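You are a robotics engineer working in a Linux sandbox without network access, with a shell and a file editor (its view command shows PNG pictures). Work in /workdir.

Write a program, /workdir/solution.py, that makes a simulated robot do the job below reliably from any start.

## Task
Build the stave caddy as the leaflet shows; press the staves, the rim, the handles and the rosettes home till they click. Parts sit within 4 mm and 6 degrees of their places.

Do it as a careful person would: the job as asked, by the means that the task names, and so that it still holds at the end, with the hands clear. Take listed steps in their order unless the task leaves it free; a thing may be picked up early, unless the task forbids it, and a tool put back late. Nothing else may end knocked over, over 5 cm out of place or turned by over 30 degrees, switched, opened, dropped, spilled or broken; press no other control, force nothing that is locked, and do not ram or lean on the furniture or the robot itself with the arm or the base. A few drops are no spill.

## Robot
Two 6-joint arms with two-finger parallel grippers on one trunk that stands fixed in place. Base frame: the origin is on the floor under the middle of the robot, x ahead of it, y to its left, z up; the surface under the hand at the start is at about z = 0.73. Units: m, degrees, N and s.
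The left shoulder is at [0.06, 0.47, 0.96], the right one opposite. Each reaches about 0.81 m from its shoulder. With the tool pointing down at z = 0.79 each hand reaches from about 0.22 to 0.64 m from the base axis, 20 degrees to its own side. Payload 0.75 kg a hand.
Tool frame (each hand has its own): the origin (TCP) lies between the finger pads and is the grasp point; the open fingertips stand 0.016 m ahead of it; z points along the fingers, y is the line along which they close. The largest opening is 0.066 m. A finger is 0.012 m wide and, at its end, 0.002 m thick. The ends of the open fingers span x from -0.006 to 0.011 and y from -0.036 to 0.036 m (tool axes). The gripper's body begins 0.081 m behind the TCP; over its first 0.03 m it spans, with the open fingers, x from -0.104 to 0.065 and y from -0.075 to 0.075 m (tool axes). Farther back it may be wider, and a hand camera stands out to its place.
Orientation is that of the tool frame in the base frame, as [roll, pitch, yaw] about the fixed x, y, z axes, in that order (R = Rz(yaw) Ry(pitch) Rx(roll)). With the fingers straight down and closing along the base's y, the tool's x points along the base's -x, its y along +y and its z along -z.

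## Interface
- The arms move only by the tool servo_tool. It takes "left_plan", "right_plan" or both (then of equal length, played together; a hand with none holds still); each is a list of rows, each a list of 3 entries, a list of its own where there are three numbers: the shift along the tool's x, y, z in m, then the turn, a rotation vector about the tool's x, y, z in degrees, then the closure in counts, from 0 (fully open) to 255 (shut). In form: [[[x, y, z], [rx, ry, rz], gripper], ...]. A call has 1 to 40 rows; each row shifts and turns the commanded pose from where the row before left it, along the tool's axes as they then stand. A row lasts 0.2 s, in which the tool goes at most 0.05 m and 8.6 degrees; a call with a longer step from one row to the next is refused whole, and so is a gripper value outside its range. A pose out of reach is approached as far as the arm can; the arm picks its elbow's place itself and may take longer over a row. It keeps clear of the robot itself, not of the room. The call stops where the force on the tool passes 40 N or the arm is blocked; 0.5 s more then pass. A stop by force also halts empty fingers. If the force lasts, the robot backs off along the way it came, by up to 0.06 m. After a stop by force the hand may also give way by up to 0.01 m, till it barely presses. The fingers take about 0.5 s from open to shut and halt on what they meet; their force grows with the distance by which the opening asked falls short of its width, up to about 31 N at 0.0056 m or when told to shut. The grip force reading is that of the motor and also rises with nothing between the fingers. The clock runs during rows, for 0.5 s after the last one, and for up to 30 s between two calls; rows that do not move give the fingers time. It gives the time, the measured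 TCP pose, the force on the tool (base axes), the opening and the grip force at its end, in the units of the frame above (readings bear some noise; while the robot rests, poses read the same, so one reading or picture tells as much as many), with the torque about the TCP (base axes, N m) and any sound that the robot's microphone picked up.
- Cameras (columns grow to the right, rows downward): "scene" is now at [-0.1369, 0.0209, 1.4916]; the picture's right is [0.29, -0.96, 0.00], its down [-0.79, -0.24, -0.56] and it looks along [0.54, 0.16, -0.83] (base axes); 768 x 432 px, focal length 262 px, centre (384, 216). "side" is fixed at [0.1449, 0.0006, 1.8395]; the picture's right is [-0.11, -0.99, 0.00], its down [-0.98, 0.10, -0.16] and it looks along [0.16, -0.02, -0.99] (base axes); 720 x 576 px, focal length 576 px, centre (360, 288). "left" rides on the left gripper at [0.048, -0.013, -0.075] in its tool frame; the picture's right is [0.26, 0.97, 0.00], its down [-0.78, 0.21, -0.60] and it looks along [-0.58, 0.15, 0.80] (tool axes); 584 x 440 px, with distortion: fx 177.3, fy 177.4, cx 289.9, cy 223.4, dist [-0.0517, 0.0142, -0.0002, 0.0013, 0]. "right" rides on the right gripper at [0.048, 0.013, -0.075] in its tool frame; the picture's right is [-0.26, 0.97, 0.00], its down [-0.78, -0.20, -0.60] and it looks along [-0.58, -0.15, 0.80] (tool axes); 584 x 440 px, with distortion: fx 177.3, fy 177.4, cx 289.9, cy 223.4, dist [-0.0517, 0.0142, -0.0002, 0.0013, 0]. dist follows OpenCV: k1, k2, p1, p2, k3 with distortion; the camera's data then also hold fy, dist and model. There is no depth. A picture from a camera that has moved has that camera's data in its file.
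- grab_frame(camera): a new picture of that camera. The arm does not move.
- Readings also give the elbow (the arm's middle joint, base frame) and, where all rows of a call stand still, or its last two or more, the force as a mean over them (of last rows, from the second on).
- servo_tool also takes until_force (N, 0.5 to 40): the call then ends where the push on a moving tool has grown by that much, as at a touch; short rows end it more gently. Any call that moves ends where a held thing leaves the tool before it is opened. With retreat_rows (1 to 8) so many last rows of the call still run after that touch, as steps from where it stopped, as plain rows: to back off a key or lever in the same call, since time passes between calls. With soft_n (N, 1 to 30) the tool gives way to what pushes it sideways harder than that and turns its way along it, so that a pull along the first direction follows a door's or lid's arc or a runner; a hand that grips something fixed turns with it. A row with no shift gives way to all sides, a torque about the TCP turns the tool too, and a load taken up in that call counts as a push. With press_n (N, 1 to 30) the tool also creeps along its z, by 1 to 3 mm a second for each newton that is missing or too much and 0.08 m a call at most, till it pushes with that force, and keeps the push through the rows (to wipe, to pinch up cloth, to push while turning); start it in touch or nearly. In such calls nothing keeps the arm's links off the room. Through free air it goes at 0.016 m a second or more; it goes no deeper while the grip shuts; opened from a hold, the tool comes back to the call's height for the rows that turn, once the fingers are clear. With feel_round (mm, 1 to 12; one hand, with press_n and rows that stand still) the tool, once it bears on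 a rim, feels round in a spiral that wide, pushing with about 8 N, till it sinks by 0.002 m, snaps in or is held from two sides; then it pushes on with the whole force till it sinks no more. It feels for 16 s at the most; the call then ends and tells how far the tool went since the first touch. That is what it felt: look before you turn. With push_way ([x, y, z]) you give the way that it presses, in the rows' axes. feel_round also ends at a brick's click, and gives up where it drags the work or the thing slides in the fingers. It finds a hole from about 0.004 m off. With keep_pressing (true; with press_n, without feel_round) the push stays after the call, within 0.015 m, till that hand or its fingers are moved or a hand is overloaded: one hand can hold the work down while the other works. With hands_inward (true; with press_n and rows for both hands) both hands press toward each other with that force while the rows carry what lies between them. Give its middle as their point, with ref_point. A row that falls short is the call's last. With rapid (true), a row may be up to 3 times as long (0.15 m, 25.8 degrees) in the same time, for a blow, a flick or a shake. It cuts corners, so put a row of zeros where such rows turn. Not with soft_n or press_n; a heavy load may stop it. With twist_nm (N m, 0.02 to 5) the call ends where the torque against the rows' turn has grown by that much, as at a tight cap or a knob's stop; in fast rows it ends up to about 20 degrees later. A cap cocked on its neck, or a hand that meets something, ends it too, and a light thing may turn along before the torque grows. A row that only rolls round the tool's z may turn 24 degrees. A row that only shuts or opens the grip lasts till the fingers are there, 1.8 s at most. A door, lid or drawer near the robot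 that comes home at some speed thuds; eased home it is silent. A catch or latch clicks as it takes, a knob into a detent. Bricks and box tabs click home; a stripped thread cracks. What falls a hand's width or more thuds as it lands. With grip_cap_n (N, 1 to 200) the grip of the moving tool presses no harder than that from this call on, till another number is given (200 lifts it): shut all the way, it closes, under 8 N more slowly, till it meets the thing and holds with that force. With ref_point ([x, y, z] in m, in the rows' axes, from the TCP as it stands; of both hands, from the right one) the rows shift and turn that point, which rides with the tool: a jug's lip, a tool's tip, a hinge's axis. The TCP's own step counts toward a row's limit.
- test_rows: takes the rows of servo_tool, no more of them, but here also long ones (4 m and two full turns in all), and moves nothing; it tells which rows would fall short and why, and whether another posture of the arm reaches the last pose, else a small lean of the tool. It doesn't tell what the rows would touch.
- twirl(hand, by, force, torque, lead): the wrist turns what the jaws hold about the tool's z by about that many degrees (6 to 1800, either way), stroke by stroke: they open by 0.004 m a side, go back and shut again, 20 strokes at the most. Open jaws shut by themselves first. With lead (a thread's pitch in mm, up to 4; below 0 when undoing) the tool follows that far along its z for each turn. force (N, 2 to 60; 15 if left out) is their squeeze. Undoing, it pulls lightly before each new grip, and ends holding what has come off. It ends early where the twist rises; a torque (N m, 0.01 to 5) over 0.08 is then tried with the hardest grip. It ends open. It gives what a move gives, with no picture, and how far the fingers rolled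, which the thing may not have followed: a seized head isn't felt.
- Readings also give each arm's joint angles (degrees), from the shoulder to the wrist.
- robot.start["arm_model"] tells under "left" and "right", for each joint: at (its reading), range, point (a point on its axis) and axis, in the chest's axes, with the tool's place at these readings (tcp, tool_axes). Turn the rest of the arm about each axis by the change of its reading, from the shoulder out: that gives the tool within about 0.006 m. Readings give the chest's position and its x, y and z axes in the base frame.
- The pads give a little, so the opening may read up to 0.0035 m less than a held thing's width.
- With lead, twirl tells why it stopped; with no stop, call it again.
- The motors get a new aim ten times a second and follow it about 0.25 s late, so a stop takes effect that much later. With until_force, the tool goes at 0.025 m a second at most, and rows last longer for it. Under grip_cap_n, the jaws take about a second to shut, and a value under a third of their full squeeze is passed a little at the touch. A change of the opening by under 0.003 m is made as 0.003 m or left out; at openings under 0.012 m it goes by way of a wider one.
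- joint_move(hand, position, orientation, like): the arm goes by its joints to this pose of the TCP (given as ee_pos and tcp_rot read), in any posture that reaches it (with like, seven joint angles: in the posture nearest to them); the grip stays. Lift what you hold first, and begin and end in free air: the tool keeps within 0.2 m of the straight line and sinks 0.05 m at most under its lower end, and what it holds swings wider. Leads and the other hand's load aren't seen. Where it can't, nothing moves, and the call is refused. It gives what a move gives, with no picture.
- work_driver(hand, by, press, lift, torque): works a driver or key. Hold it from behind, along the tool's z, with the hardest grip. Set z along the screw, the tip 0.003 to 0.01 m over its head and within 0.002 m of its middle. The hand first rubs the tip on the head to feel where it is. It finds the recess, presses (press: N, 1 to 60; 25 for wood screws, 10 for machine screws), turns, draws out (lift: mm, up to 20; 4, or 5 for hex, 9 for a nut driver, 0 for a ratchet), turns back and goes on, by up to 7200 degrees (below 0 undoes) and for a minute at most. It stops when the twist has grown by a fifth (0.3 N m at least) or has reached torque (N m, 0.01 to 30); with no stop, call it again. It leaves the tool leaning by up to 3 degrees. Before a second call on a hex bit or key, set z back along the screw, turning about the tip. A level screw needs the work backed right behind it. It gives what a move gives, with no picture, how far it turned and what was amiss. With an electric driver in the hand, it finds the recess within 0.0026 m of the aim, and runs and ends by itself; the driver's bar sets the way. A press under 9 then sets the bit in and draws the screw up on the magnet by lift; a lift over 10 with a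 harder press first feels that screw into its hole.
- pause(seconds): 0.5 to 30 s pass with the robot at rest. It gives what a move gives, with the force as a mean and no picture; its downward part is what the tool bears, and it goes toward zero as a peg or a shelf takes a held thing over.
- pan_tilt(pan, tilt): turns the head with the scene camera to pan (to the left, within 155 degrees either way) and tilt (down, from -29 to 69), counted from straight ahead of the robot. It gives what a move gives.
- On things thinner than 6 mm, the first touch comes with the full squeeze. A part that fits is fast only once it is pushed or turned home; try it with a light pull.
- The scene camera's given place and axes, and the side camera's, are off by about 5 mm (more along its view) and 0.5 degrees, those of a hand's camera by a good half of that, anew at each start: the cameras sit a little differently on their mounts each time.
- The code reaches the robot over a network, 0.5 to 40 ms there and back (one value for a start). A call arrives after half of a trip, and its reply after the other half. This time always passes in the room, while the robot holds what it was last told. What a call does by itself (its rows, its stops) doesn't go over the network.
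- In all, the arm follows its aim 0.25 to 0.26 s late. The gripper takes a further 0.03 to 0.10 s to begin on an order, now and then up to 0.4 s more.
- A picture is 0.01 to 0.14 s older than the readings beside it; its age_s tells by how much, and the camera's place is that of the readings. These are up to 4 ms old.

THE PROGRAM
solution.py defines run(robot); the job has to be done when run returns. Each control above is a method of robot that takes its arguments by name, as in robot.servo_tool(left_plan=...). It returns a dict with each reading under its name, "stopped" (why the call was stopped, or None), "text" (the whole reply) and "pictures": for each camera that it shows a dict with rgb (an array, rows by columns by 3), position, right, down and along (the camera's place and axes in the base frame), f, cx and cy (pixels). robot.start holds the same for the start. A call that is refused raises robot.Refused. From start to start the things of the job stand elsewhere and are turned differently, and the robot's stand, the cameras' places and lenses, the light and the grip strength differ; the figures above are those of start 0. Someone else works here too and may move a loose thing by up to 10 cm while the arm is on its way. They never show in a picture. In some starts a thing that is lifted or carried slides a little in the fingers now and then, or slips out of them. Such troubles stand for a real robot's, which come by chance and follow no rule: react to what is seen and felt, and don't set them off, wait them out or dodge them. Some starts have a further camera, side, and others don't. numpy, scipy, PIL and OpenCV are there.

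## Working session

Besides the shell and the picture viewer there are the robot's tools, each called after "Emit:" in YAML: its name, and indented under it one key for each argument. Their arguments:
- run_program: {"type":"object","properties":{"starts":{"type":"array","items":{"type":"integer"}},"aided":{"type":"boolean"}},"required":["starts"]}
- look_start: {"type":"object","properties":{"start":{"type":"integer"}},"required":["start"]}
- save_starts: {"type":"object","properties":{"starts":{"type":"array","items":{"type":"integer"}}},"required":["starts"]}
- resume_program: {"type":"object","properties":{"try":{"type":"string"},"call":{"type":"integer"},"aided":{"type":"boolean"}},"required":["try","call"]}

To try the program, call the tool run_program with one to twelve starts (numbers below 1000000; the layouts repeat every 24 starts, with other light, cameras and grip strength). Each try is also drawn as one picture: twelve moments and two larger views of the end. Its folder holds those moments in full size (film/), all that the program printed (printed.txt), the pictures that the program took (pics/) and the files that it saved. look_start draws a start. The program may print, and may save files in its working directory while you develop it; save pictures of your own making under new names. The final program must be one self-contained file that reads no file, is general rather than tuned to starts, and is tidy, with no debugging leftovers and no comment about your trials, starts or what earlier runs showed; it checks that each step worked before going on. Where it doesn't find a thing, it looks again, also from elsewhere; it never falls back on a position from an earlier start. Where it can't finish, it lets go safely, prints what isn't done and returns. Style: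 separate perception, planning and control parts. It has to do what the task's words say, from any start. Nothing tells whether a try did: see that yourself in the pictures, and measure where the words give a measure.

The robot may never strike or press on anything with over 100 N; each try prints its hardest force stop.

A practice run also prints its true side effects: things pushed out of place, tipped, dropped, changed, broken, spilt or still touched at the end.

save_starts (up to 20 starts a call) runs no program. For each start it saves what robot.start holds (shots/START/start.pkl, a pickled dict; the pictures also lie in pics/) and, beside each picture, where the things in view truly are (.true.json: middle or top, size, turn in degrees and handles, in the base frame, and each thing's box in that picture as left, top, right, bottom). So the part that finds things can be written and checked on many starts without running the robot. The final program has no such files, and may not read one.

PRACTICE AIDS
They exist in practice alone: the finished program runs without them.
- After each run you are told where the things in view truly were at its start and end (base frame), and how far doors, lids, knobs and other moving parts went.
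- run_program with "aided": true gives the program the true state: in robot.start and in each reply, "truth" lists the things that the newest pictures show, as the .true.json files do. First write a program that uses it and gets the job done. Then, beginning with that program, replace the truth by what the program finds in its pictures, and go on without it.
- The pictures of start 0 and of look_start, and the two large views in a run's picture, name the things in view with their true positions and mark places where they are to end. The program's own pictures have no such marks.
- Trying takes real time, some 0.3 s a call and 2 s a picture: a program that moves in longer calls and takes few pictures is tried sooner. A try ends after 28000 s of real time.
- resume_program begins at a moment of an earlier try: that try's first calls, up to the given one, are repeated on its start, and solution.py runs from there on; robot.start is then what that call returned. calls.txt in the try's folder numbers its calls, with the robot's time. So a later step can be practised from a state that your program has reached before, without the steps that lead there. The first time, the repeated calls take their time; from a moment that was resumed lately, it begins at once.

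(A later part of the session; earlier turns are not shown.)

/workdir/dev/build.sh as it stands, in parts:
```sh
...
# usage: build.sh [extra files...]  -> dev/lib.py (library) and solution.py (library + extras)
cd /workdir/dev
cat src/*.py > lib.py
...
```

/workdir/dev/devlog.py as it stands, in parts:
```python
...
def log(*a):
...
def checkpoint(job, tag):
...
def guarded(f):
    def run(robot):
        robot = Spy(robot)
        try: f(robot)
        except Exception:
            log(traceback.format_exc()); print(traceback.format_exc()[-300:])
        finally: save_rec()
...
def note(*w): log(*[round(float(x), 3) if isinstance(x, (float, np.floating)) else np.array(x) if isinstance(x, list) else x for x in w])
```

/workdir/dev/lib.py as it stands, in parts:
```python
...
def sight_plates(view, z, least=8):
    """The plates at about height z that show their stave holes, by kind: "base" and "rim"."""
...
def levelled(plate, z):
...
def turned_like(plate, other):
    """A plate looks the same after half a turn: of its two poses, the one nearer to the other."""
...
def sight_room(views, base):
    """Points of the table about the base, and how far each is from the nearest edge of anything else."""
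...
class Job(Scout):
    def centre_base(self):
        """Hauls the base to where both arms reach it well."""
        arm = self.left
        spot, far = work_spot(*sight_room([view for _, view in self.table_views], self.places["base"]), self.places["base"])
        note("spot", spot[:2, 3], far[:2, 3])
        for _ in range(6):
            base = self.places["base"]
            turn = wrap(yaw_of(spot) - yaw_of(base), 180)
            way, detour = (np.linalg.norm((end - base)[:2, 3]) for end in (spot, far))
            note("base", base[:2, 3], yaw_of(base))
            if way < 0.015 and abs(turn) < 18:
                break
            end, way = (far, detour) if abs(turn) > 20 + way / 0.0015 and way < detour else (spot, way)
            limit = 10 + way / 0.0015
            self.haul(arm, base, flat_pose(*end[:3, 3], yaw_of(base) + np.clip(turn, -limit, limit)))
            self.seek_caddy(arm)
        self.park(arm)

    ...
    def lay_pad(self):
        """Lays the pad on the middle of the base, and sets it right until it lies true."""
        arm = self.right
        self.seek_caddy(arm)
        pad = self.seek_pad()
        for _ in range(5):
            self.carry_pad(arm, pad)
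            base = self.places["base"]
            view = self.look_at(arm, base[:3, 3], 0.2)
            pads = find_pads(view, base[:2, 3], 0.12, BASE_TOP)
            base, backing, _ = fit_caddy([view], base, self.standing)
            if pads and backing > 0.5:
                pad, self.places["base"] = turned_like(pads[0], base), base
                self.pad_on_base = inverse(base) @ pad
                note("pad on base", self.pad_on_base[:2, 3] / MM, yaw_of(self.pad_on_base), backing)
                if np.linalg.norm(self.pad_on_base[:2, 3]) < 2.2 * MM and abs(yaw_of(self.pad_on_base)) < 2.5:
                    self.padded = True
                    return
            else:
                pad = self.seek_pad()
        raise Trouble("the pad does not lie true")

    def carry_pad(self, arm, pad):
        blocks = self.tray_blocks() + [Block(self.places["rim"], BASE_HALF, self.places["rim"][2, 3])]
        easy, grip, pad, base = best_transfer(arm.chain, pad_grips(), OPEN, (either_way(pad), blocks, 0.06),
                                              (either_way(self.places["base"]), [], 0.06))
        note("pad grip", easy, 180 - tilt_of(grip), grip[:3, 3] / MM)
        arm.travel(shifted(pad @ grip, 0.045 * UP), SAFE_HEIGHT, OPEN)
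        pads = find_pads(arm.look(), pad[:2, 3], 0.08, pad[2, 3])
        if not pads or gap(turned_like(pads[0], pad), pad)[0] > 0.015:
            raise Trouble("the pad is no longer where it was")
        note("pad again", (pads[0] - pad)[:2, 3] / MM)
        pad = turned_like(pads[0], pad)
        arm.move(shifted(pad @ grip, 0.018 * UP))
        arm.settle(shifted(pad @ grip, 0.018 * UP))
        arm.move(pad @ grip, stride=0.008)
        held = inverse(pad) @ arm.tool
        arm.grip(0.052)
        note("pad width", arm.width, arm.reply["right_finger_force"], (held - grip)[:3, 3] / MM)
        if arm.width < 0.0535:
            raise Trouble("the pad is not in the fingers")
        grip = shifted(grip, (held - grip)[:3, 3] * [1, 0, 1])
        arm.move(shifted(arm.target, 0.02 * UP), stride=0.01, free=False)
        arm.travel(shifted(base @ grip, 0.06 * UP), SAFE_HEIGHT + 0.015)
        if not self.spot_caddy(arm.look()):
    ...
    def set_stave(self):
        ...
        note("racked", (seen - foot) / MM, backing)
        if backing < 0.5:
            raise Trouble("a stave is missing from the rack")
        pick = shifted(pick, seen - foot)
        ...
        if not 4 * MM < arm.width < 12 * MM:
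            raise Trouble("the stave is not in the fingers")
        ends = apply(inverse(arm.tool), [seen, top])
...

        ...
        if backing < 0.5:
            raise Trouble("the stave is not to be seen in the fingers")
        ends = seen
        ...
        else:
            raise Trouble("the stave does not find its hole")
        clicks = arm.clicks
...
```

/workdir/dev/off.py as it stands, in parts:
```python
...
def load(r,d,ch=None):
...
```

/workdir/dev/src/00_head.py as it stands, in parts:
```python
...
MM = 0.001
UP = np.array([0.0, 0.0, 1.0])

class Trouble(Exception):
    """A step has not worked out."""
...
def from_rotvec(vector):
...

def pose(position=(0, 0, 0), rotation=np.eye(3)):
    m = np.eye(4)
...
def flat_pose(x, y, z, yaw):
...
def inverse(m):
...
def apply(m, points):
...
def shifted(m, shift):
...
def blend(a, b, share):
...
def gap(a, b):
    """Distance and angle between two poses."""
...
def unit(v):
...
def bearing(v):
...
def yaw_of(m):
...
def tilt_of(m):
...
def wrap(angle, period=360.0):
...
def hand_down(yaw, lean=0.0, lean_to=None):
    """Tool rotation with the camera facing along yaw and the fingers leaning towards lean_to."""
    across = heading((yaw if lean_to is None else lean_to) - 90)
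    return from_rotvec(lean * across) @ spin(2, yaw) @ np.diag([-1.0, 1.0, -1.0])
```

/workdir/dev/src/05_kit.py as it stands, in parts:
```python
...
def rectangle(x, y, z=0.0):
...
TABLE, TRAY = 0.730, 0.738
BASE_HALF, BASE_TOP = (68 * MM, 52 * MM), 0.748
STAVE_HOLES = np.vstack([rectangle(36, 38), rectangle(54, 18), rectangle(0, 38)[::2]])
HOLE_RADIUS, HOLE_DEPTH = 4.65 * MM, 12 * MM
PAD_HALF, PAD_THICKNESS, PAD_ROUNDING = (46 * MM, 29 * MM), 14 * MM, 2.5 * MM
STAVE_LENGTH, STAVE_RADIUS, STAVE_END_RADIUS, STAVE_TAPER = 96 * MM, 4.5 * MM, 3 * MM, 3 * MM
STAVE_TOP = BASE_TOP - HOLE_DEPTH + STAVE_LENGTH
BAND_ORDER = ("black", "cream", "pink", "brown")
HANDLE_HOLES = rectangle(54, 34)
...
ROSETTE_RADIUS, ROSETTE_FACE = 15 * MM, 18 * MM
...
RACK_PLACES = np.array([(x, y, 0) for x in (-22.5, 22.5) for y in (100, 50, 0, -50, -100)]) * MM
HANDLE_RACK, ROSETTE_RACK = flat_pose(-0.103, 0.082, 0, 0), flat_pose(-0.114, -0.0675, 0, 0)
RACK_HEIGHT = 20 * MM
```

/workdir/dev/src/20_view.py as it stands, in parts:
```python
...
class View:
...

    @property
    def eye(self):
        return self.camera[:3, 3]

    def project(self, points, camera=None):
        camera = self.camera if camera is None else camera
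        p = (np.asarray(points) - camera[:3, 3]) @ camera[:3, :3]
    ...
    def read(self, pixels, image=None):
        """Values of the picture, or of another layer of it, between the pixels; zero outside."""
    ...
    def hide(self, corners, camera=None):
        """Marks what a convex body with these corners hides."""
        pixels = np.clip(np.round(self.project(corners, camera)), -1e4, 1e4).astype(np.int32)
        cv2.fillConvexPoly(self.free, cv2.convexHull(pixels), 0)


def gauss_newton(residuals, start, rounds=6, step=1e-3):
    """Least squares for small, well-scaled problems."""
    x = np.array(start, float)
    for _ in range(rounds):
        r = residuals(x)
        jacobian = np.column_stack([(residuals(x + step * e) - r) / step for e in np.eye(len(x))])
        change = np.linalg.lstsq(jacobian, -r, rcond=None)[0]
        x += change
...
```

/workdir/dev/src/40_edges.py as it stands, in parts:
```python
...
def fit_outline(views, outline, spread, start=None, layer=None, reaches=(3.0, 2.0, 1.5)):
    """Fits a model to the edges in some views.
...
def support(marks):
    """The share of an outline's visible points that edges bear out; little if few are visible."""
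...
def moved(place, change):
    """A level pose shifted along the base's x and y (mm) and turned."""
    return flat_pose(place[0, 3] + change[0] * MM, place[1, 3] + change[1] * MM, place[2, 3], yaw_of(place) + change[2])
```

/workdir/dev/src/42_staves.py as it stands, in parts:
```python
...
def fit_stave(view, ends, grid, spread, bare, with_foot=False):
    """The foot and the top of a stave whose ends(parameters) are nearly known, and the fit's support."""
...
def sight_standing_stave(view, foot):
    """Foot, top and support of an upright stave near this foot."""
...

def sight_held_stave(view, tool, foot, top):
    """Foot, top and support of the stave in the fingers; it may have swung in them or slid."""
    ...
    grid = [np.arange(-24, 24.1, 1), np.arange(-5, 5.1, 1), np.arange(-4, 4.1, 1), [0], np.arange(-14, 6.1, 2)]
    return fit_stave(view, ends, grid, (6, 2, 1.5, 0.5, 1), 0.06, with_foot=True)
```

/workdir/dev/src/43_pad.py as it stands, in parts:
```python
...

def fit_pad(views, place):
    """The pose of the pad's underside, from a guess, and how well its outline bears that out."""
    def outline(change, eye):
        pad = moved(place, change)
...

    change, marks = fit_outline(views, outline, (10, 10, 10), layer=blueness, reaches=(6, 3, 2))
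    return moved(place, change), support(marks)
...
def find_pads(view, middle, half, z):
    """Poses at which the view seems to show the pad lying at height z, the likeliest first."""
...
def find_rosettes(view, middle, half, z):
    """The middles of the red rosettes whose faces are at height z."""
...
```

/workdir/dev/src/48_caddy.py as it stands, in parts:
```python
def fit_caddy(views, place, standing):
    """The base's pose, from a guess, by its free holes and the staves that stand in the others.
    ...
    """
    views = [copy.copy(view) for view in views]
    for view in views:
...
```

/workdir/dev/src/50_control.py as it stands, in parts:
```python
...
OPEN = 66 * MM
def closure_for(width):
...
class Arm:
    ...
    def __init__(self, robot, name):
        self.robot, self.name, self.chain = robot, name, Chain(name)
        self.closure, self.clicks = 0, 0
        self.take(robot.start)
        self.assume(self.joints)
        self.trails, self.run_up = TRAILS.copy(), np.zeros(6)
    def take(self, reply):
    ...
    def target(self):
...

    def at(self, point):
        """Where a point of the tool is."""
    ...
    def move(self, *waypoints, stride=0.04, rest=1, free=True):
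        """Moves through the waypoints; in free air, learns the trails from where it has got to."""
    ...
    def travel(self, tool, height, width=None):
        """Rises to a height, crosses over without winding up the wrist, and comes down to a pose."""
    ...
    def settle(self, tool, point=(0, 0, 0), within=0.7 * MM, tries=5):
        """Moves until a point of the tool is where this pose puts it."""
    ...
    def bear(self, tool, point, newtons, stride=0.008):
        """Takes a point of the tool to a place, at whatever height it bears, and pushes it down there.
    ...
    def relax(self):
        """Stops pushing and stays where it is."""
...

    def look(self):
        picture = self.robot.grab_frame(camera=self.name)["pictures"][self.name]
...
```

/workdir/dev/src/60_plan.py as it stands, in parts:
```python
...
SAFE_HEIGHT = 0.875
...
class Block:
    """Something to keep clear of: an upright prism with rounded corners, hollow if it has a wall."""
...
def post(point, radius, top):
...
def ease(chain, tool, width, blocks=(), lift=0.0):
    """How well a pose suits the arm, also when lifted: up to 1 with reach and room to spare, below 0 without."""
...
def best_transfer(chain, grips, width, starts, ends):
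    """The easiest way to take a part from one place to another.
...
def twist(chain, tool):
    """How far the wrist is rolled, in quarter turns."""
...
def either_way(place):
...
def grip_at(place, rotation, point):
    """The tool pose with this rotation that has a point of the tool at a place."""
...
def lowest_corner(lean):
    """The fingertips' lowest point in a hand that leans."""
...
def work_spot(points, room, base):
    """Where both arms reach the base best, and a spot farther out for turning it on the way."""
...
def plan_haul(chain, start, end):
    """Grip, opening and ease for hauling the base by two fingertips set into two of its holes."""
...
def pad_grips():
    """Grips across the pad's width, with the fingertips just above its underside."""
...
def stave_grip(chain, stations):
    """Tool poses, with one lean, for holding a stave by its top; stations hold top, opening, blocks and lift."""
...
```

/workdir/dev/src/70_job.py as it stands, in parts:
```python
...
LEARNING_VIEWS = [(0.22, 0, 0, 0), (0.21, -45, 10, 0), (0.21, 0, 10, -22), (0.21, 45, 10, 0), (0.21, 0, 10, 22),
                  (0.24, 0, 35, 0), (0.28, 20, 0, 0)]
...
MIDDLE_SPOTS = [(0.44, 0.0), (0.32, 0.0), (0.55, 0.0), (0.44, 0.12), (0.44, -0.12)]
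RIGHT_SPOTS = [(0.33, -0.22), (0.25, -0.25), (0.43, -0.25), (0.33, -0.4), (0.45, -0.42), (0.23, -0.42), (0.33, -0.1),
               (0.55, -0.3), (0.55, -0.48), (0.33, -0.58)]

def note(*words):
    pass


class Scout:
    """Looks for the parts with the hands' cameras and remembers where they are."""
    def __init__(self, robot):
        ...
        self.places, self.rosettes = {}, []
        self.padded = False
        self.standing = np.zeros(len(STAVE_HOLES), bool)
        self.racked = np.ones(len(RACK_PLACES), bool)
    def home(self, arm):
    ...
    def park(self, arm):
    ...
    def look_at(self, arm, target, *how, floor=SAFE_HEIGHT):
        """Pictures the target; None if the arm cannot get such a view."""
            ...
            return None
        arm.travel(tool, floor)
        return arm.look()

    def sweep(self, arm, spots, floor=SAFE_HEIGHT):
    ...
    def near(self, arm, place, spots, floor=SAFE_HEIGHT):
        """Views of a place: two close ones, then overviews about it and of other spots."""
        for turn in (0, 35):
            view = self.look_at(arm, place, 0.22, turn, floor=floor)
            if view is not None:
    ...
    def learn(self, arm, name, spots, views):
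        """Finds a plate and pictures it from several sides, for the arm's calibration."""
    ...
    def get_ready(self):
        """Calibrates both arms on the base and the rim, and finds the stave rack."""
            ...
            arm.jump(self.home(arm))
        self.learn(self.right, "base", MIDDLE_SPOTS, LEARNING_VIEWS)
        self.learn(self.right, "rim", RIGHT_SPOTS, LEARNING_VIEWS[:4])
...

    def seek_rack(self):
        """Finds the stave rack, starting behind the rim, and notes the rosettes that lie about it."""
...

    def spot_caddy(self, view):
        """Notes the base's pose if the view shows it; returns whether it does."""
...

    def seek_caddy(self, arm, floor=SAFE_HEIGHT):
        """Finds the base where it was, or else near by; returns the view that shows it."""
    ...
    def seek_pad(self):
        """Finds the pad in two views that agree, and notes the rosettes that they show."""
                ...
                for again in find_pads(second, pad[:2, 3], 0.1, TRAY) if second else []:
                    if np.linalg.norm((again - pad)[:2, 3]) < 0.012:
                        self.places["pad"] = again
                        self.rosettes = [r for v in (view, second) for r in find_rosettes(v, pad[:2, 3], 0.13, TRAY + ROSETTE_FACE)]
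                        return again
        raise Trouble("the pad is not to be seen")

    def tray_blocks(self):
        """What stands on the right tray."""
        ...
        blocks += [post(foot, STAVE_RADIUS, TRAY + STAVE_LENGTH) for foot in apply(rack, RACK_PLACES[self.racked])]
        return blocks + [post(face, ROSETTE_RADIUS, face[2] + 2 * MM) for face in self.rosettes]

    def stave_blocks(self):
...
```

View /workdir/v/a.png

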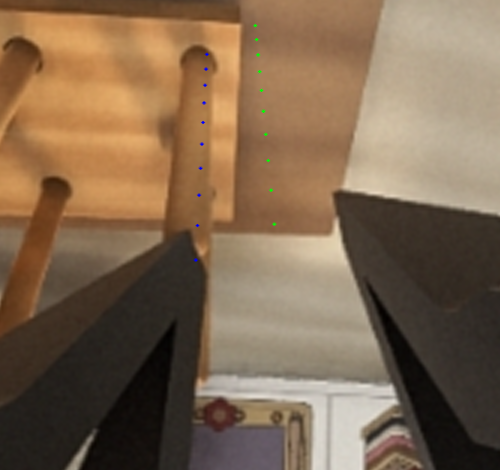

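```bash
cd /workdir/dev; python - <<'E'
import re
def sub(f,a,b,n=1):
    s=open(f).read(); assert a in s,(f,a); open(f,'w').write(s.replace(a,b,n))
open('ed.py','w').write('''def sub(f,a,b,n=1):
    f='/workdir/dev/src/'+f if not f.startswith('/') else f
    s=open(f).read(); assert a in s,(f,a); open(f,'w').write(s.replace(a,b,n))
def between(f,a,b,new):
    f='/workdir/dev/src/'+f if not f.startswith('/') else f
    s=open(f).read(); i=s.index(a); j=s.index(b,i+1) if b else len(s); open(f,'w').write(s[:i]+new+s[j:])
''')
from ed import *
sub('20_view.py','''        cv2.fillConvexPoly(self.free, cv2.convexHull(pixels), 0)
''','''        cv2.fillConvexPoly(self.free, cv2.convexHull(pixels), 0)

    def behind(self, bodies):
        """A copy of the view in which these convex bodies hide what lies behind them."""
        view = copy.copy(self)
        view.free = self.free.copy()
        for corners in bodies:
            view.hide(corners)
        return view
''')
between('48_caddy.py','    views = [copy.copy','    def outline','''    views = [view.behind([apply(place, PAD_BODY)]) for view in views]

''')
sub('05_kit.py','STAVE_LENGTH, STAVE','PAD_BODY = np.vstack([rectangle(46, 29, 0), rectangle(45, 28, 14)])\nSTAVE_LENGTH, STAVE')
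sub('40_edges.py','''    """A level pose shifted along the base's x and y (mm) and turned."""
    return flat_pose(place[0, 3] + change[0] * MM, place[1, 3] + change[1] * MM, place[2, 3], yaw_of(place) + change[2])''',
'''    """A level pose shifted along the base's x and y (mm), turned and, with a fourth number, raised."""
    shift = np.array([change[0], change[1], sum(change[3:])]) * MM
    return flat_pose(*place[:3, 3] + shift, yaw_of(place) + change[2])''')
sub('43_pad.py','def fit_pad(views, place):','def fit_pad(views, place, spread=(10, 10, 10)):')
sub('43_pad.py','fit_outline(views, outline, (10, 10, 10), layer','fit_outline(views, outline, spread, layer')
# control
sub('50_control.py','''        self.closure, self.clicks = 0, 0
''','''        self.closure, self.clicks = 0, 0
        self.load, self.load_bodies = np.eye(4), []
''')
sub('50_control.py','''    def at(self, point):''','''    @property
    def holds(self):
        """Whether something keeps the fingers apart."""
        return self.width > OPEN * (1 - self.closure / 255) + 2.5 * MM

    def at(self, point):''')
sub('50_control.py','''    def look(self):''','''    def press(self, point, most, lowest):
        """Pushes down harder and harder with a point of the tool, until a click; returns whether one came."""
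        clicks, tool = self.clicks, self.tool
        for newtons in np.linspace(5, most, int(most / 4) + 1):
            self.bear(tool, point, newtons)
            note("press", newtons, (self.at(point) - apply(tool, point)) / MM, self.force, self.clicks - clicks)
            if self.clicks > clicks or self.at(point)[2] < lowest:
                break
        self.relax()
        return self.clicks > clicks

    def rise(self, height, stride=0.012):
        self.move(shifted(self.target, height * UP), stride=stride, free=False)

    def past_load(self, view):
        """The view without what the held part hides."""
        return view.behind([apply(self.tool @ self.load, body) for body in self.load_bodies if self.holds])

    def look(self):''')
sub('70_job.py','''def note(*words):
    pass


''','')
sub('00_head.py','class Trouble','def note(*words):\n    pass\n\n\nclass Trouble')
sub('70_job.py','''        arm.travel(tool, floor)
        return arm.look()
''','''        arm.travel(tool, floor)
        return arm.past_load(arm.look())
''')
sub('70_job.py','''        for turn in (0, 35):
            view = self.look_at(arm, place, 0.22, turn, floor=floor)''','''        for turn in (0, 35):
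            view = self.look_at(arm, place - (0, 0.12 * arm.chain.side * arm.holds, 0), 0.22, turn, floor=floor)''')
between('70_job.py','        self.learn(self.right, "base"','    def seek_rack','''        self.learn(self.left, "base", MIDDLE_SPOTS, LEARNING_VIEWS)
        self.park(self.left)
        self.learn(self.right, "base", [self.places["base"][:2, 3]] + MIDDLE_SPOTS, LEARNING_VIEWS)
        self.learn(self.right, "rim", RIGHT_SPOTS, LEARNING_VIEWS[:4])
        self.seek_rack()

''')
between('70_job.py','    def spot_caddy','    def seek_caddy','''    def caddy_guesses(self, view):
        """Poses at which the view may show the base, beginning with the known one."""
        known = self.places["base"]
        yield known
        for pad in find_pads(view, known[:2, 3], 0.2, BASE_TOP):
            yield turned_like(pad, known)
        sighting = sight_plates(view, BASE_TOP, least=7).get("base")
        if sighting:
            yield turned_like(levelled(sighting.plate, BASE_TOP), known)

    def spot_caddy(self, view):
        """Notes the base's pose if the view shows it; returns whether it does."""
        fits = []
        for guess in self.caddy_guesses(view):
            fits.append(fit_caddy([view], guess, self.standing))
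            if fits[-1][1] > 0.7:
                break
        place, backing, each = max(fits, key=lambda fit: fit[1])
        known = self.places["base"]
        note("caddy", (place - known)[:2, 3] / MM, wrap(yaw_of(place) - yaw_of(known)), [f[1] for f in fits], each)
        if backing > 0.5:
            self.places["base"] = place
        return backing > 0.5

''')
between('70_job.py','                    if np.linalg.norm((again','        raise Trouble("the pad','''                    if np.linalg.norm((again - pad)[:2, 3]) < 0.012:
                        self.places["pad"] = fit_pad([view, second], again, (10, 10, 10, 10))[0]
                        self.rosettes = [rosette for v in (view, second)
                                         for rosette in find_rosettes(v, pad[:2, 3], 0.13, TRAY + ROSETTE_FACE)]
                        return self.places["pad"]
''')
sub('70_job.py','        self.padded = False\n','')
E
cat > src/80_steps.py <<'E'


# ======================================================================================
# The job: its steps
# ======================================================================================

CARRY_HEIGHT = 0.945
TCP = np.zeros(3)
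TRIES = 6


class Job(Scout):
    def persist(self, arm, take, put, sits):
        """Takes a part and puts it in its place, again and again until it sits there."""
        for _ in range(TRIES):
            try:
                if not arm.holds:
                    take(arm)
                put(arm)
            except Trouble as trouble:
                note("TROUBLE", trouble)
                self.back_off(arm)
            if not arm.holds and sits(arm):
                return
        raise Trouble("it does not come to sit right")

    def back_off(self, arm):
        """Takes the hand straight up, with empty fingers a little apart."""
        arm.relax()
        if not arm.holds:
            arm.grip(min(arm.width + 8 * MM, OPEN))
        arm.rise(max(CARRY_HEIGHT - arm.target[2, 3], 0), stride=0.02)

    def tap_home(self, arm, top, blocks, travel):
        """Presses on a point with the shut fingertips; returns whether it clicked."""
        tool, tip = tapping_pose(arm.chain, top, blocks)
        arm.travel(shifted(tool, 6 * MM * UP), max(tool[2, 3] + 0.02, arm.target[2, 3]), 0)
        arm.settle(shifted(tool, 4 * MM * UP), tip)
        arm.move(shifted(tool, -1 * MM * UP), stride=0.003, free=False)
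        clicked = arm.press(tip, 30, top[2] - travel)
        arm.rise(0.025)
        return clicked

    # The base

    def centre_base(self):
        """Hauls the base to where both arms reach it well."""
        arm = self.left
        self.park(self.right)
        spot, far = work_spot(*sight_room([view for _, view in self.table_views], self.places["base"]), self.places["base"])
        note("spot", spot[:2, 3], far[:2, 3])
        for _ in range(8):
            self.seek_caddy(arm)
            base = self.places["base"]
            turn = wrap(yaw_of(spot) - yaw_of(base), 180)
            way, detour = (np.linalg.norm((end - base)[:2, 3]) for end in (spot, far))
            note("base", base[:2, 3], yaw_of(base))
            if way < 0.015 and abs(turn) < 18:
                break
            end, way = (far, detour) if abs(turn) > 20 + way / 0.0015 and way < detour else (spot, way)
            limit = 10 + way / 0.0015
            try:
                self.haul(arm, base, flat_pose(*end[:3, 3], yaw_of(base) + np.clip(turn, -limit, limit)))
            except Trouble as trouble:
                note("TROUBLE", trouble)
            arm.relax()
            arm.rise(0.04)
            arm.closure = 0
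        self.park(arm)

    def haul(self, arm, start, end):
        grip, width, easy = plan_haul(arm.chain, start, end)
        note("haul", width, easy, tilt_of(grip))
        corner = lowest_corner(30)
        arm.travel(shifted(start @ grip, 0.025 * UP), 0.85, width)
        if not self.spot_caddy(arm.look()) or gap(self.places["base"], start)[0] > 0.01:
            raise Trouble("the base is no longer where it was")
        start = self.places["base"]
        arm.settle(shifted(start @ grip, 6 * MM * UP), corner, within=1.2 * MM)
        arm.move(shifted(start @ grip, -3 * MM * UP), stride=0.004, free=False)
        arm.bear(start @ grip, corner, 8)
        depth = arm.at(corner)[2]
        note("depth", (depth - BASE_TOP) / MM)
        if depth < BASE_TOP - 0.011:
            raise Trouble("the fingertips have missed the base")
        distance, angle = gap(start, end)
        count = int(max(distance / 0.018, angle / 8)) + 1
        for share in np.r_[np.arange(1, count + 1) / count, 1]:
            arm.bear(blend(start, end, share) @ grip, corner, 8)
            self.places["base"] = levelled(arm.tool @ inverse(grip), BASE_TOP)
            if arm.at(corner)[2] > depth + 3.5 * MM:
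                raise Trouble("the fingertips have come out of the holes")

    # The pad

    def lay_pad(self):
        self.persist(self.right, self.take_pad, self.put_pad, self.pad_sits)

    def take_pad(self, arm):
        pad = self.seek_pad()
        blocks = self.tray_blocks() + [Block(self.places["rim"], BASE_HALF, self.places["rim"][2, 3])]
        easy, grip, pad, _ = best_transfer(arm.chain, pad_grips(), OPEN, (either_way(pad), blocks, 0.06),
                                           (either_way(self.places["base"]), [], 0.06))
        note("pad grip", pad[:3, 3] / MM, easy, 180 - tilt_of(grip), grip[:3, 3] / MM)
        arm.travel(shifted(pad @ grip, 0.045 * UP), SAFE_HEIGHT, OPEN)
        pads = find_pads(arm.look(), pad[:2, 3], 0.08, pad[2, 3])
        if not pads or gap(turned_like(pads[0], pad), pad)[0] > 0.015:
            raise Trouble("the pad is no longer where it was")
        pad = turned_like(pads[0], pad)
        arm.move(shifted(pad @ grip, 0.018 * UP))
        arm.settle(shifted(pad @ grip, 0.018 * UP))
        arm.move(pad @ grip, stride=0.008)
        held = inverse(pad) @ arm.tool
        arm.grip(0.052)
        note("pad width", arm.width, (held - grip)[:3, 3] / MM)
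        if not arm.holds:
            raise Trouble("the pad is not in the fingers")
        arm.load, arm.load_bodies = inverse(shifted(grip, (held - grip)[:3, 3] * [1, 0, 1])), [PAD_BODY]
        arm.rise(0.02)

    def put_pad(self, arm):
        self.seek_caddy(arm, SAFE_HEIGHT + 0.015)
        tool = easiest(arm.chain, [base @ inverse(arm.load) for base in either_way(self.places["base"])], arm.width)
        arm.travel(shifted(tool, 5 * MM * UP), BASE_TOP + 0.06)
        arm.settle(shifted(tool, 5 * MM * UP))
        arm.move(shifted(tool, -0.5 * MM * UP), stride=0.003, free=False)
        arm.grip(OPEN)
        arm.rise(0.03)

    def pad_sits(self, arm):
        view, base = self.seek_caddy(arm), self.places["base"]
        for pad in find_pads(view, base[:2, 3], 0.15, BASE_TOP)[:1]:
            self.places["pad"] = pad
            distance, angle = gap(turned_like(pad, base), base)
            note("pad on base", distance / MM, angle)
            return distance < 2.2 * MM and angle < 2.5
        return False

    # The staves

    def set_staves(self):
        arm = self.right
        while not self.standing.all():
            holes = apply(self.places["base"], STAVE_HOLES)
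            self.hole = np.where(self.standing, 0, np.linalg.norm(holes - arm.chain.shoulder, axis=1)).argmax()
            self.clicked = False
            self.persist(arm, self.take_stave, self.put_stave, self.stave_sits)
            checkpoint(self, "stave")

    def stave_top(self):
        return apply(self.places["base"], STAVE_HOLES[self.hole] + (STAVE_TOP - BASE_TOP) * UP)

    def take_stave(self, arm):
        if not self.racked.any():
            raise Trouble("no stave is left")
        slot = np.flatnonzero(self.racked)[0]
        foot = apply(self.places["rack"], RACK_PLACES[slot])
        blocks = self.tray_blocks(without=slot)
        easy, (pick, _) = stave_grip(arm.chain, [(foot + STAVE_LENGTH * UP, 0.026, blocks, 0.11),
                                                 (self.stave_top(), 0.016, self.stave_blocks(), 0.11)])
        note("stave", slot, "hole", self.hole, easy, 180 - tilt_of(pick))
        arm.travel(shifted(pick, 0.035 * UP), SAFE_HEIGHT, 0.04)
        seen, top, backing = sight_standing_stave(arm.look(), foot)
        note("racked", (seen - foot) / MM, backing)
        if backing < 0.5:
            self.racked[slot] = False
            raise Trouble("a stave is missing from the rack")
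        self.places["rack"] = shifted(self.places["rack"], seen - foot)
        pick = shifted(pick, seen - foot)
        arm.closure = closure_for(0.026)
        arm.move(pick, stride=0.012)
        arm.settle(pick, within=1.2 * MM)
        arm.grip(0)
        if not arm.holds:
            raise Trouble("the stave is not in the fingers")
        self.racked[slot] = False
        arm.load, arm.load_bodies = inverse(arm.tool) @ pose(seen), [STAVE_BODY]
        arm.rise(0.025)

    def put_stave(self, arm):
        rotation = holding_pose(arm.chain, self.stave_top(), arm.load, self.stave_blocks())[:3, :3]

        def upright(foot):
            righted = from_rotvec(np.degrees(np.cross(rotation @ arm.load[:3, 2], UP))) @ rotation
            return grip_at(foot, righted, arm.load[:3, 3])

        arm.travel(upright(apply(self.places["base"], (0, 0, 0.1))), CARRY_HEIGHT)
        if not self.spot_caddy(arm.past_load(arm.look())):
            self.seek_caddy(arm, CARRY_HEIGHT)
            raise Trouble("the base is no longer where it was")
        arm.travel(upright(apply(self.places["base"], (0, 0, 0.028))), arm.target[2, 3])
        view = arm.look()
        stave, backing = sight_held_stave(view, arm.tool, arm.tool @ arm.load)
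        note("held", (stave - arm.tool @ arm.load)[:3, 3] / MM, tilt_of(stave), backing)
        if backing < 0.5:
            raise Trouble("the stave is not to be seen in the fingers")
        arm.load = inverse(arm.tool) @ stave
        if not self.spot_caddy(arm.past_load(view)):
            raise Trouble("the base is no longer where it was")
        hole, foot = apply(self.places["base"], STAVE_HOLES[self.hole]), arm.load[:3, 3]
        arm.move(upright(hole + 0.028 * UP), upright(hole + 0.004 * UP))
        outward = unit((hole - arm.chain.shoulder) * [1, 1, 0])
        for ahead, aside in [(0, 0), (-2, 0), (2, 0), (0, 2), (0, -2), (-4, 0), (4, 0)]:
            aim = hole + (ahead * outward + aside * np.cross(UP, outward)) * MM
            arm.settle(upright(aim + 0.003 * UP), foot, within=0.6 * MM)
            before = arm.at(foot) - aim
            arm.move(upright(aim - 0.006 * UP), stride=0.003, free=False)
            note("try", ahead, aside, before / MM, (arm.at(foot) - hole) / MM)
            if arm.at(foot)[2] < hole[2] - 4 * MM:
                break
        else:
            raise Trouble("the stave does not find its hole")
        clicks = arm.clicks
        arm.move(upright(hole - HOLE_DEPTH * UP), stride=0.003, free=False)
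        self.clicked = arm.clicks > clicks or arm.press(TCP, 19, arm.at(TCP)[2] - 7 * MM)
        arm.grip(0.016)
        arm.rise(0.035)

    def stave_sits(self, arm):
        """Whether a stave stands in the hole; one that has not clicked yet is pressed home."""
        if not self.clicked:
            arm.closure = 0
            view = self.seek_caddy(arm)
            foot = self.stave_top() - STAVE_LENGTH * UP
            seen, top, backing = sight_standing_stave(view, foot)
            note("in hole?", (seen - foot) / MM, backing)
            if backing < 0.5 or np.linalg.norm(seen - foot) > 5 * MM:
                return False
            self.clicked = self.tap_home(arm, top + 2 * MM * UP, self.stave_blocks(), 8 * MM)
            note("tapped", self.clicked)
        self.standing[self.hole] = True
        return True
E
python - <<'E'
import sys; sys.path.insert(0,'/workdir/dev')
from ed import *
sub('05_kit.py','BAND_ORDER','STAVE_BODY = np.vstack([rectangle(7, 7, -2), rectangle(7, 7, 96)])\nBAND_ORDER')
between('70_job.py','    def tray_blocks','        return blocks +','''    def tray_blocks(self, without=None):
        """What stands on the right tray, but for the stave in one slot."""
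        rack = self.places["rack"]
        blocks = [Block(rack, (0.035, 0.112), TRAY + RACK_HEIGHT),
                  Block(rack @ ROSETTE_RACK, (0.012, 0.045), TRAY + RACK_HEIGHT),
                  Block(rack @ HANDLE_RACK, (0.047, 0.039), TRAY + 0.055)]
        blocks += [post(apply(rack, RACK_PLACES[slot]), STAVE_RADIUS, TRAY + STAVE_LENGTH)
                   for slot in np.flatnonzero(self.racked) if slot != without]
''')
between('42_staves.py','def sight_held_stave','    across =','''def sight_held_stave(view, tool, stave):
    """The pose of the stave in the fingers, which may have swung in them or slid, and its support."""
    foot, top = apply(stave, [(0, 0, 0), STAVE_LENGTH * UP])
''')
sub('42_staves.py','''    return fit_stave(view, ends, grid, (6, 2, 1.5, 0.5, 1), 0.06, with_foot=True)''','''    foot, top, backing = fit_stave(view, ends, grid, (6, 2, 1.5, 0.5, 1), 0.06, with_foot=True)
    return pose(foot, turn_onto(stave[:3, 2], top - foot) @ stave[:3, :3]), backing''')
sub('00_head.py','def pose(position','''def turn_onto(a, b):
    """The shortest rotation that takes one direction to another."""
    axis = np.cross(a, b)
    return from_rotvec(unit(axis) * np.degrees(np.arctan2(np.linalg.norm(axis), np.dot(a, b))))


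def pose(position''')
sub('80_steps.py','''            righted = from_rotvec(np.degrees(np.cross(rotation @ arm.load[:3, 2], UP))) @ rotation
            return grip_at(foot, righted, arm.load[:3, 3])''','''            return grip_at(foot, turn_onto(rotation @ arm.load[:3, 2], UP) @ rotation, arm.load[:3, 3])''')
open('/workdir/dev/src/60_plan.py','a').write('''

def easiest(chain, tools, width, blocks=(), lift=0.06):
    """Of some tool poses, the one that suits the arm best."""
    return max(tools, key=lambda tool: ease(chain, tool, width, blocks, lift) - 0.15 * twist(chain, tool))


def holding_pose(chain, top, load, blocks):
    """The tool pose for holding a stave upright with its top at a place."""
    tools = [flat_pose(*top - STAVE_LENGTH * UP, yaw) @ inverse(load) for yaw in range(0, 360, 9)]
    return easiest(chain, tools, 0.016, blocks, 0.11)


def tapping_pose(chain, point, blocks):
    """The tool pose for pressing on a point with the shut fingertips, and the point of the tool that presses."""
    out = bearing(point - chain.shoulder)
    plans = [(grip_at(point, hand_down(out + turn, lean), lowest_corner(lean)), lean)
             for turn in range(-60, 61, 15) for lean in range(0, 41, 8)]
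    tool, lean = max(plans, key=lambda plan: ease(chain, shifted(plan[0], 3 * MM * UP), 0.0, blocks, 0.03)
                     - 0.15 * twist(chain, plan[0]) - plan[1] / 200)
    return tool, lowest_corner(lean)
''')
E
cat > e8.py <<'E'

@guarded
def run(robot):
    job = Job(robot); job.get_ready(); checkpoint(job, "ready")
    for a in (job.left, job.right): log(a.chain.offsets, a.chain.mount_error)
    job.centre_base(); checkpoint(job, "centred")
    job.lay_pad(); checkpoint(job, "pad")
    job.set_staves()
    job.right.closure = 0
    job.seek_caddy(job.right); job.park(job.right); checkpoint(job, "staves")
E
sed -i 's/print(traceback.format_exc()\[-300:\])/print(traceback.format_exc()[-120:])/' devlog.py; ./build.sh devlog.py e8.py; python -c "import lib"
```

```text
(no output)
```

Emit:
run_program:
  starts: [0,23]
  aided: true

```text
start 0: the program ran to its end; ended at 810 s after 469 calls; force stops 0; side effects: none; picture: runs/019_start0/film.png
truly, at the start (base frame, m): drilled caddy base middle [0.343, 0.019, 0.739], turned -5.0 degrees; lining pad middle [0.28, -0.36, 0.745], turned -90.0 degrees; plaited band middle [0.466, 0.233, 0.747], turned -86.0 degrees; plaited band middle [0.296, 0.382, 0.747], turned -86.0 degrees; plaited band middle [0.456, 0.393, 0.747], turned -86.0 degrees; plaited band middle [0.307, 0.223, 0.747], turned -86.0 degrees; wooden stave middle [0.475, -0.175, 0.786], turned -90.0 degrees; wooden stave middle [0.475, -0.225, 0.786], turned -90.0 degrees; wooden stave middle [0.475, -0.275, 0.786], turned -90.0 degrees; wooden stave middle [0.475, -0.325, 0.786], turned -90.0 degrees; wooden stave middle [0.475, -0.375, 0.786], turned -90.0 degrees; wooden stave middle [0.52, -0.175, 0.786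], turned -90.0 degrees; wooden stave middle [0.52, -0.225, 0.786], turned -90.0 degrees; wooden stave middle [0.52, -0.275, 0.786], turned -90.0 degrees; wooden stave middle [0.52, -0.325, 0.786], turned -90.0 degrees; wooden stave middle [0.52, -0.375, 0.786], turned -90.0 degrees
truly, at the end (base frame, m): drilled caddy base middle [0.343, 0.015, 0.739], turned -6.0 degrees; lining pad middle [0.343, 0.02, 0.755], turned 174.0 degrees; plaited band middle [0.466, 0.233, 0.747], turned -86.0 degrees; plaited band middle [0.296, 0.382, 0.747], turned -86.0 degrees; plaited band middle [0.456, 0.393, 0.747], turned -86.0 degrees; plaited band middle [0.307, 0.223, 0.747], turned -86.0 degrees; wooden stave middle [0.382, 0.049, 0.784], turned -72.0 degrees; wooden stave middle [0.398, 0.028, 0.784], turned -56.0 degrees; wooden stave middle [0.346, 0.053, 0.784], turned -49.0 degrees; wooden stave middle [0.311, 0.057, 0.784], turned -34.0 degrees; wooden stave middle [0.395, -0.008, 0.784], turned -42.0 degrees; wooden stave middle [0.291, 0.038, 0.784], turned -60.0 degrees; wooden stave middle [0.375, -0.026, 0.784], turned -58.0 degrees; wooden stave middle [0.339, -0.023, 0.784], turned -41.0 degrees; wooden stave middle [0.372, -0.004, 0.766], turned 156.0 degrees; wooden stave middle [0.287, 0.003, 0.784], turned -37.0 degrees
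e 1476, in persist
    raise Trouble("it does not come to sit right")
<run_path>.Trouble: it does not come to sit right

start 23: the program ran to its end; ended at 703 s after 430 calls; force stops 0; side effects: sb stave7 is still touched; picture: runs/019_start23/film.png
truly, at the start (base frame, m): drilled caddy base middle [0.563, -0.001, 0.739], turned 15.0 degrees; lining pad middle [0.449, -0.475, 0.745], turned 132.0 degrees; plaited band middle [0.594, 0.187, 0.747], turned -3.0 degrees; plaited band middle [0.41, 0.345, 0.747], turned -90.0 degrees; plaited band middle [0.641, 0.336, 0.747], turned -2.0 degrees; plaited band middle [0.41, 0.185, 0.747], turned -90.0 degrees; wooden stave middle [0.555, -0.234, 0.786], turned -82.0 degrees; wooden stave middle [0.562, -0.284, 0.786], turned -82.0 degrees; wooden stave middle [0.569, -0.333, 0.786], turned -82.0 degrees; wooden stave middle [0.575, -0.383, 0.786], turned -82.0 degrees; wooden stave middle [0.582, -0.433, 0.786], turned -82.0 degrees; wooden stave middle [0.6, -0.228, 0.786], turned -82.0 degrees; wooden stave middle [0.606, -0.278, 0.786], turned -82.0 degrees; wooden stave middle [0.613, -0.327, 0.786], turned -82.0 degrees; wooden stave middle [0.62, -0.377, 0.786], turned -82.0 degrees; wooden stave middle [0.626, -0.427, 0.786], turned -82.0 degrees
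truly, at the end (base frame, m): drilled caddy base middle [0.35, -0.043, 0.739], turned 11.0 degrees; lining pad middle [0.353, -0.041, 0.755], turned -172.0 degrees; plaited band middle [0.594, 0.187, 0.747], turned -3.0 degrees; plaited band middle [0.41, 0.345, 0.747], turned -90.0 degrees; plaited band middle [0.641, 0.336, 0.747], turned -2.0 degrees; plaited band middle [0.41, 0.185, 0.747], turned -90.0 degrees; wooden stave middle [0.379, 0.001, 0.784], turned -51.0 degrees; wooden stave middle [0.4, -0.015, 0.784], turned -10.0 degrees; wooden stave middle [0.343, -0.006, 0.784], turned -40.0 degrees; wooden stave middle [0.407, -0.05, 0.785], turned -32.0 degrees; wooden stave middle [0.308, -0.013, 0.784], turned 1.0 degrees; wooden stave middle [0.393, -0.073, 0.784], turned -50.0 degrees; wooden stave middle [0.291, -0.039, 0.785], turned -37.0 degrees; wooden stave middle [0.369, -0.157, 0.912], turned -23.0 degrees; wooden stave middle [0.62, -0.377, 0.786], turned -82.0 degrees; wooden stave middle [0.626, -0.427, 0.786], turned -82.0 degrees
e 1476, in persist
    raise Trouble("it does not come to sit right")
<run_path>.Trouble: it does not come to sit right
```

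```bash
cd /workdir/runs; grep -v -e "press" -e checkpoint 019_start0/log.txt | cut -c1-150 | sed -n 1,130p
```

```text
[49] rack [ 0.5  -0.27] [0.52 0.62 0.6  0.55 0.41 0.54 0.65 0.69 0.65 0.55]
[49] [-2.33 -0.25  0.31  2.5   3.42 -1.1 ] [ 2.13 -1.43 -5.95 -0.14  0.03  0.09]
[49] [-1.15 -0.29 -0.39  4.65 -0.54  3.08] [ 0.39 -0.3  -5.76 -0.21  0.14 -0.06]
[50] spot [ 0.31 -0.02] [ 0.4  -0.02]
[52] caddy [-0.57 -0.71] 1.616 [1.] [1.   0.95 1.   1.   1.   1.   1.   1.   1.   1.  ]
[52] base [0.35 0.02] -2.919
[52] haul 0.057 1.0 139.0
[54] caddy [-0.35  0.32] 0.114 [0.08] [0.   0.   0.   0.12 0.   0.   0.   0.   0.   0.14]
[54] TROUBLE the base is no longer where it was
[58] caddy [-0.09 -0.06] -0.02 [1.] [1. 1. 1. 1. 1. 1. 1. 1. 1. 1.]
[58] base [0.35 0.02] -2.939
[58] haul 0.057 1.0 139.0
[60] caddy [ 1.38 -1.54] 0.145 [0.33] [0.  0.  0.  0.5 0.  0.  0.  0.  0.  0.5]
[60] TROUBLE the base is no longer where it was
[64] caddy [ 0.11 -0.24] -0.009 [1.] [1. 1. 1. 1. 1. 1. 1. 1. 1. 1.]
[64] base [0.35 0.02] -2.949
[64] haul 0.057 1.0 139.0
[66] caddy [-0.38 -1.87] 2.269 [0.23] [0.   0.   0.   0.24 0.   0.   0.   0.   0.   0.46]
[66] TROUBLE the base is no longer where it was
[70] caddy [-0.22  0.36] 0.039 [1.] [1.   0.95 1.   1.   1.   1.   1.   1.   1.   1.  ]
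[70] base [0.35 0.02] -2.91
[70] haul 0.057 1.0 139.0
[72] caddy [ 2.69 -1.48] -1.001 [0.4] [0.   0.   0.   0.95 0.   0.   0.   0.   0.   0.32]
[72] TROUBLE the base is no longer where it was
[76] caddy [-0.03 -0.23] 0.011 [1.] [1.   0.95 1.   1.   1.   1.   1.   1.   1.   1.  ]
[76] base [0.35 0.02] -2.899
[76] haul 0.057 1.0 139.0
[78] caddy [ 2.06 -1.69] -0.136 [0.4] [0.   0.   0.   0.68 0.   0.   0.   0.   0.   0.66]
[78] TROUBLE the base is no longer where it was
[82] caddy [-0.   -0.24] -0.001 [0.99] [1.   0.95 1.   1.   1.   1.   0.95 1.   1.   1.  ]
[82] base [0.35 0.02] -2.9
[82] haul 0.057 1.0 139.0
[84] caddy [ 2.16 -1.28] -0.272 [0.38] [0.   0.   0.   0.73 0.   0.   0.   0.   0.   0.41]
[84] TROUBLE the base is no longer where it was
[88] caddy [-0.03  0.16] -0.049 [0.99] [1.   0.91 1.   1.   1.   1.   1.   1.   1.   1.  ]
[88] base [0.35 0.02] -2.949
[88] haul 0.057 1.0 139.0
[90] caddy [ 0.15 -1.58] 1.702 [0.18] [0.   0.   0.   0.21 0.   0.   0.   0.   0.   0.36]
[90] TROUBLE the base is no longer where it was
[94] caddy [ 0.07 -0.05] -0.012 [1.] [1.   0.95 1.   1.   1.   1.   1.   1.   1.   1.  ]
[94] base [0.35 0.02] -2.962
[94] haul 0.057 1.0 139.0
[96] caddy [-0.04 -0.22] 0.14 [0.09] [0.   0.   0.   0.15 0.   0.   0.   0.   0.   0.12]
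[96] TROUBLE the base is no longer where it was
[103] pad grip [ 284.23 -355.3   739.24] 0.907 6.0 [ 4.23 -0.   20.14]
[110] pad width 0.057 [0.32 0.6  0.17]
[113] caddy [1.07 0.22] -1.947 [1.] [0. 0. 1. 0. 0. 1. 1. 0. 0. 1.]
[124] caddy [-0.32  0.96] 0.443 [1.] [1. 1. 1. 1. 1. 1. 1. 1. 1. 1.]
[124] pad on base 1.241 0.687
[124] stave 0 hole 0 0.95 20.0
[126] racked [0.88 1.   0.  ] 0.9
[133] caddy [-0.52 -0.24] -0.083 [1.] [0. 1. 1. 1. 1. 1. 1. 1. 1. 1.]
[135] held [-0.1   1.74  0.71] 0.24 0.9
[135] caddy [ 0.38 -0.18] -0.084 [1.] [0. 1. 1. 1. 1. 1. 1. 1. 1. 1.]
[142] try 0 0 [-1.01 -1.28  2.84] [ 0.02 -0.13 -6.83]
[147]    >> heard: snap
[150] stave 1 hole 4 0.878 15.0
[153] racked [ 0.16 -0.2   0.  ] 1.0
[159] caddy [-0.32  0.18] 0.096 [0.97] [0.65 1.   1.   1.   1.   1.   1.   1.   1.   1.  ]
[161] held [ 0.01  0.75 -0.29] 0.129 0.865
[161] caddy [0.13 0.08] -0.064 [1.] [0.3 1.  1.  1.  1.  1.  1.  1.  1.  1. ]
[168] try 0 0 [-0.77  0.73  2.14] [ 0.26  0.21 -6.01]
[171]    >> heard: snap
[174] stave 2 hole 8 1.0 15.0
[177] racked [0.05 0.1  0.  ] 0.955
[185] caddy [ 0.01 -0.17] 0.011 [0.98] [0.76 1.   1.   1.   0.88 1.   1.   1.   1.   1.  ]
[187] held [0.8  0.78 0.17] 0.885 0.776
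[187] caddy [ 0.32 -0.06] -0.078 [1.] [0. 1. 1. 1. 1. 1. 1. 1. 1. 1.]
[194] try 0 0 [-0.47 -1.49  1.8 ] [ 0.79  0.36 -7.21]
[197]    >> heard: snap
[200] stave 3 hole 1 1.0 15.0
[203] racked [ 0.41 -0.29  0.  ] 1.0
[209] caddy [-0.43 -0.01] 0.174 [0.96] [0.67 1.   1.   1.   0.95 1.   1.   1.   0.85 1.  ]
[211] held [ 0.42 -0.58  0.46] 0.468 0.872
[211] caddy [-0.23 -0.23] -0.138 [1.] [0. 1. 1. 1. 1. 1. 1. 1. 1. 1.]
[218] try 0 0 [-0.05 -0.84  1.76] [ 0.31 -0.44 -6.88]
[229] caddy [0.6  0.42] 0.195 [0.93] [0.87 0.65 1.   1.   0.95 1.   1.   1.   0.82 1.  ]
[229] in hole? [-0.28  1.38  0.  ] 0.903
[244]    >> heard: snap
[246] tapped True
[246] stave 4 hole 7 1.0 15.0
[248] racked [ 0.33 -0.43  0.  ] 0.988
[255] caddy [-0.31 -0.3 ] -0.107 [0.93] [0.   0.75 1.   1.   0.88 1.   1.   1.   0.77 1.  ]
[257] held [ 0.64 -0.74  1.23] 0.295 0.733
[257] caddy [0.09 0.06] 0.014 [1.] [0.   0.99 1.   1.   1.   1.   1.   1.   1.   1.  ]
[264] try 0 0 [ 0.29 -0.85  2.09] [-0.26 -0.2  -6.76]
[275] caddy [0.14 0.21] -0.013 [0.9] [0.86 0.83 1.   1.   0.86 1.   1.   0.67 0.77 1.  ]
[275] in hole? [ 0.7  -0.02  0.  ] 0.834
[287]    >> heard: snap
[289] tapped True
[289] stave 5 hole 5 1.0 15.0
[291] racked [-0.83  0.98  0.  ] 0.975
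[296] caddy [-0.22 -0.37] -0.068 [0.91] [0.89 0.64 1.   1.   0.86 1.   1.   0.84 0.86 1.  ]
[298] held [0.62 0.41 0.29] 0.177 0.849
[298] caddy [-0.16 -0.19] -0.107 [0.96] [0.3  0.94 1.   1.   1.   1.   1.   0.78 0.61 1.  ]
[305] try 0 0 [-1.24 -2.7   0.99] [ 0.13 -0.16 -5.68]
[310]    >> heard: snap
[313] stave 6 hole 3 1.0 15.0
[316] racked [ 0.56 -0.2   0.  ] 0.793
[326] caddy [-0.59 -0.32] 0.597 [0.9] [0.   0.71 1.   1.   0.88 0.77 1.   0.83 0.89 1.  ]
[328] held [-0.09 -0.36  0.  ] 0.337 0.864
[328] caddy [ 0.06 -0.02] 0.047 [0.9] [0.   0.86 1.   1.   0.76 0.64 1.   0.77 0.88 1.  ]
[335] try 0 0 [-0.78 -0.26  2.95] [ 0.83  1.57 -3.32]
[341] try -2 0 [1.87 2.39 6.6 ] [ 0.46 -0.09 -4.13]
[345]    >> heard: snap
[348] stave 7 hole 9 1.0 15.0
[351] racked [-0.17 -0.02  0.  ] 0.802
[356] caddy [ 0.67 -0.91] -0.552 [0.85] [0.   0.74 1.   0.87 0.79 0.71 1.   0.8  0.75 1.  ]
[358] held [ 0.14  0.91 -0.85] 0.318 0.9
[358] caddy [-0.16  0.34] -0.11 [0.93] [0.   0.95 1.   0.88 1.   0.73 1.   0.87 1.   1.  ]
[363] try 0 0 [ 0.55 -0.17  3.02] [ 0.22 -0.46 -4.7 ]
[374] caddy [-0.09  0.17] -0.143 [0.85] [0.92 0.85 1.   0.9  0.86 0.78 1.   0.85 0.73 0.57]
[374] in hole? [0.63 8.18 0.  ] 0.409
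[374] stave 8 hole 9 1.0 15.0
[376] racked [ 0.44 -0.5   0.  ] 0.893
[381] caddy [-0.27 -0.6 ] -0.075 [0.85] [0.   0.82 1.   0.9  0.86 0.72 1.   0.89 0.86 0.59]
[383] held [1.02 1.77 0.09] 0.874 0.933
[383] caddy [ 0.04 -0.16] -0.042 [0.83] [0.   0.83 1.   0.79 1.   0.67 1.   0.74 0.89 0.66]
[390] try 0 0 [ 3.76  5.97 11.1 ] [6.21 9.37 5.84]
[395] try -2 0 [-0.01 -0.29  3.34] [ -2.63  -4.65 -10.22]
[405] caddy [ 0.27 -1.34] -0.671 [0.85] [0.86 0.83 1.   0.84 0.89 0.77 1.   0.89 0.77 0.64]
[405] in hole? [-0.06  0.31  0.  ] 0.864
[416]    >> heard: snap
[418] tapped True
[418] stave 9 hole 6 1.0 15.0
[420] racked [ 0.33 -0.2   0.  ] 0.796
[426] caddy [-0.1  -0.08] -0.027 [0.83] [0.62 0.7  1.   0.77 0.89 0.73 1.   0.8  0.81 0.89]
[428] held [-0.72  0.53  0.67] 0.558 0.93
[428] caddy [ 0.16 -0.4 ] 0.072 [0.89] [0.3  1.   1.   0.83 1.   0.68 1.   0.82 1.   0.79]
[432] try 0 0 [ 0.24 -0.35  2.94] [ 0.75  0.06 -5.59]
```

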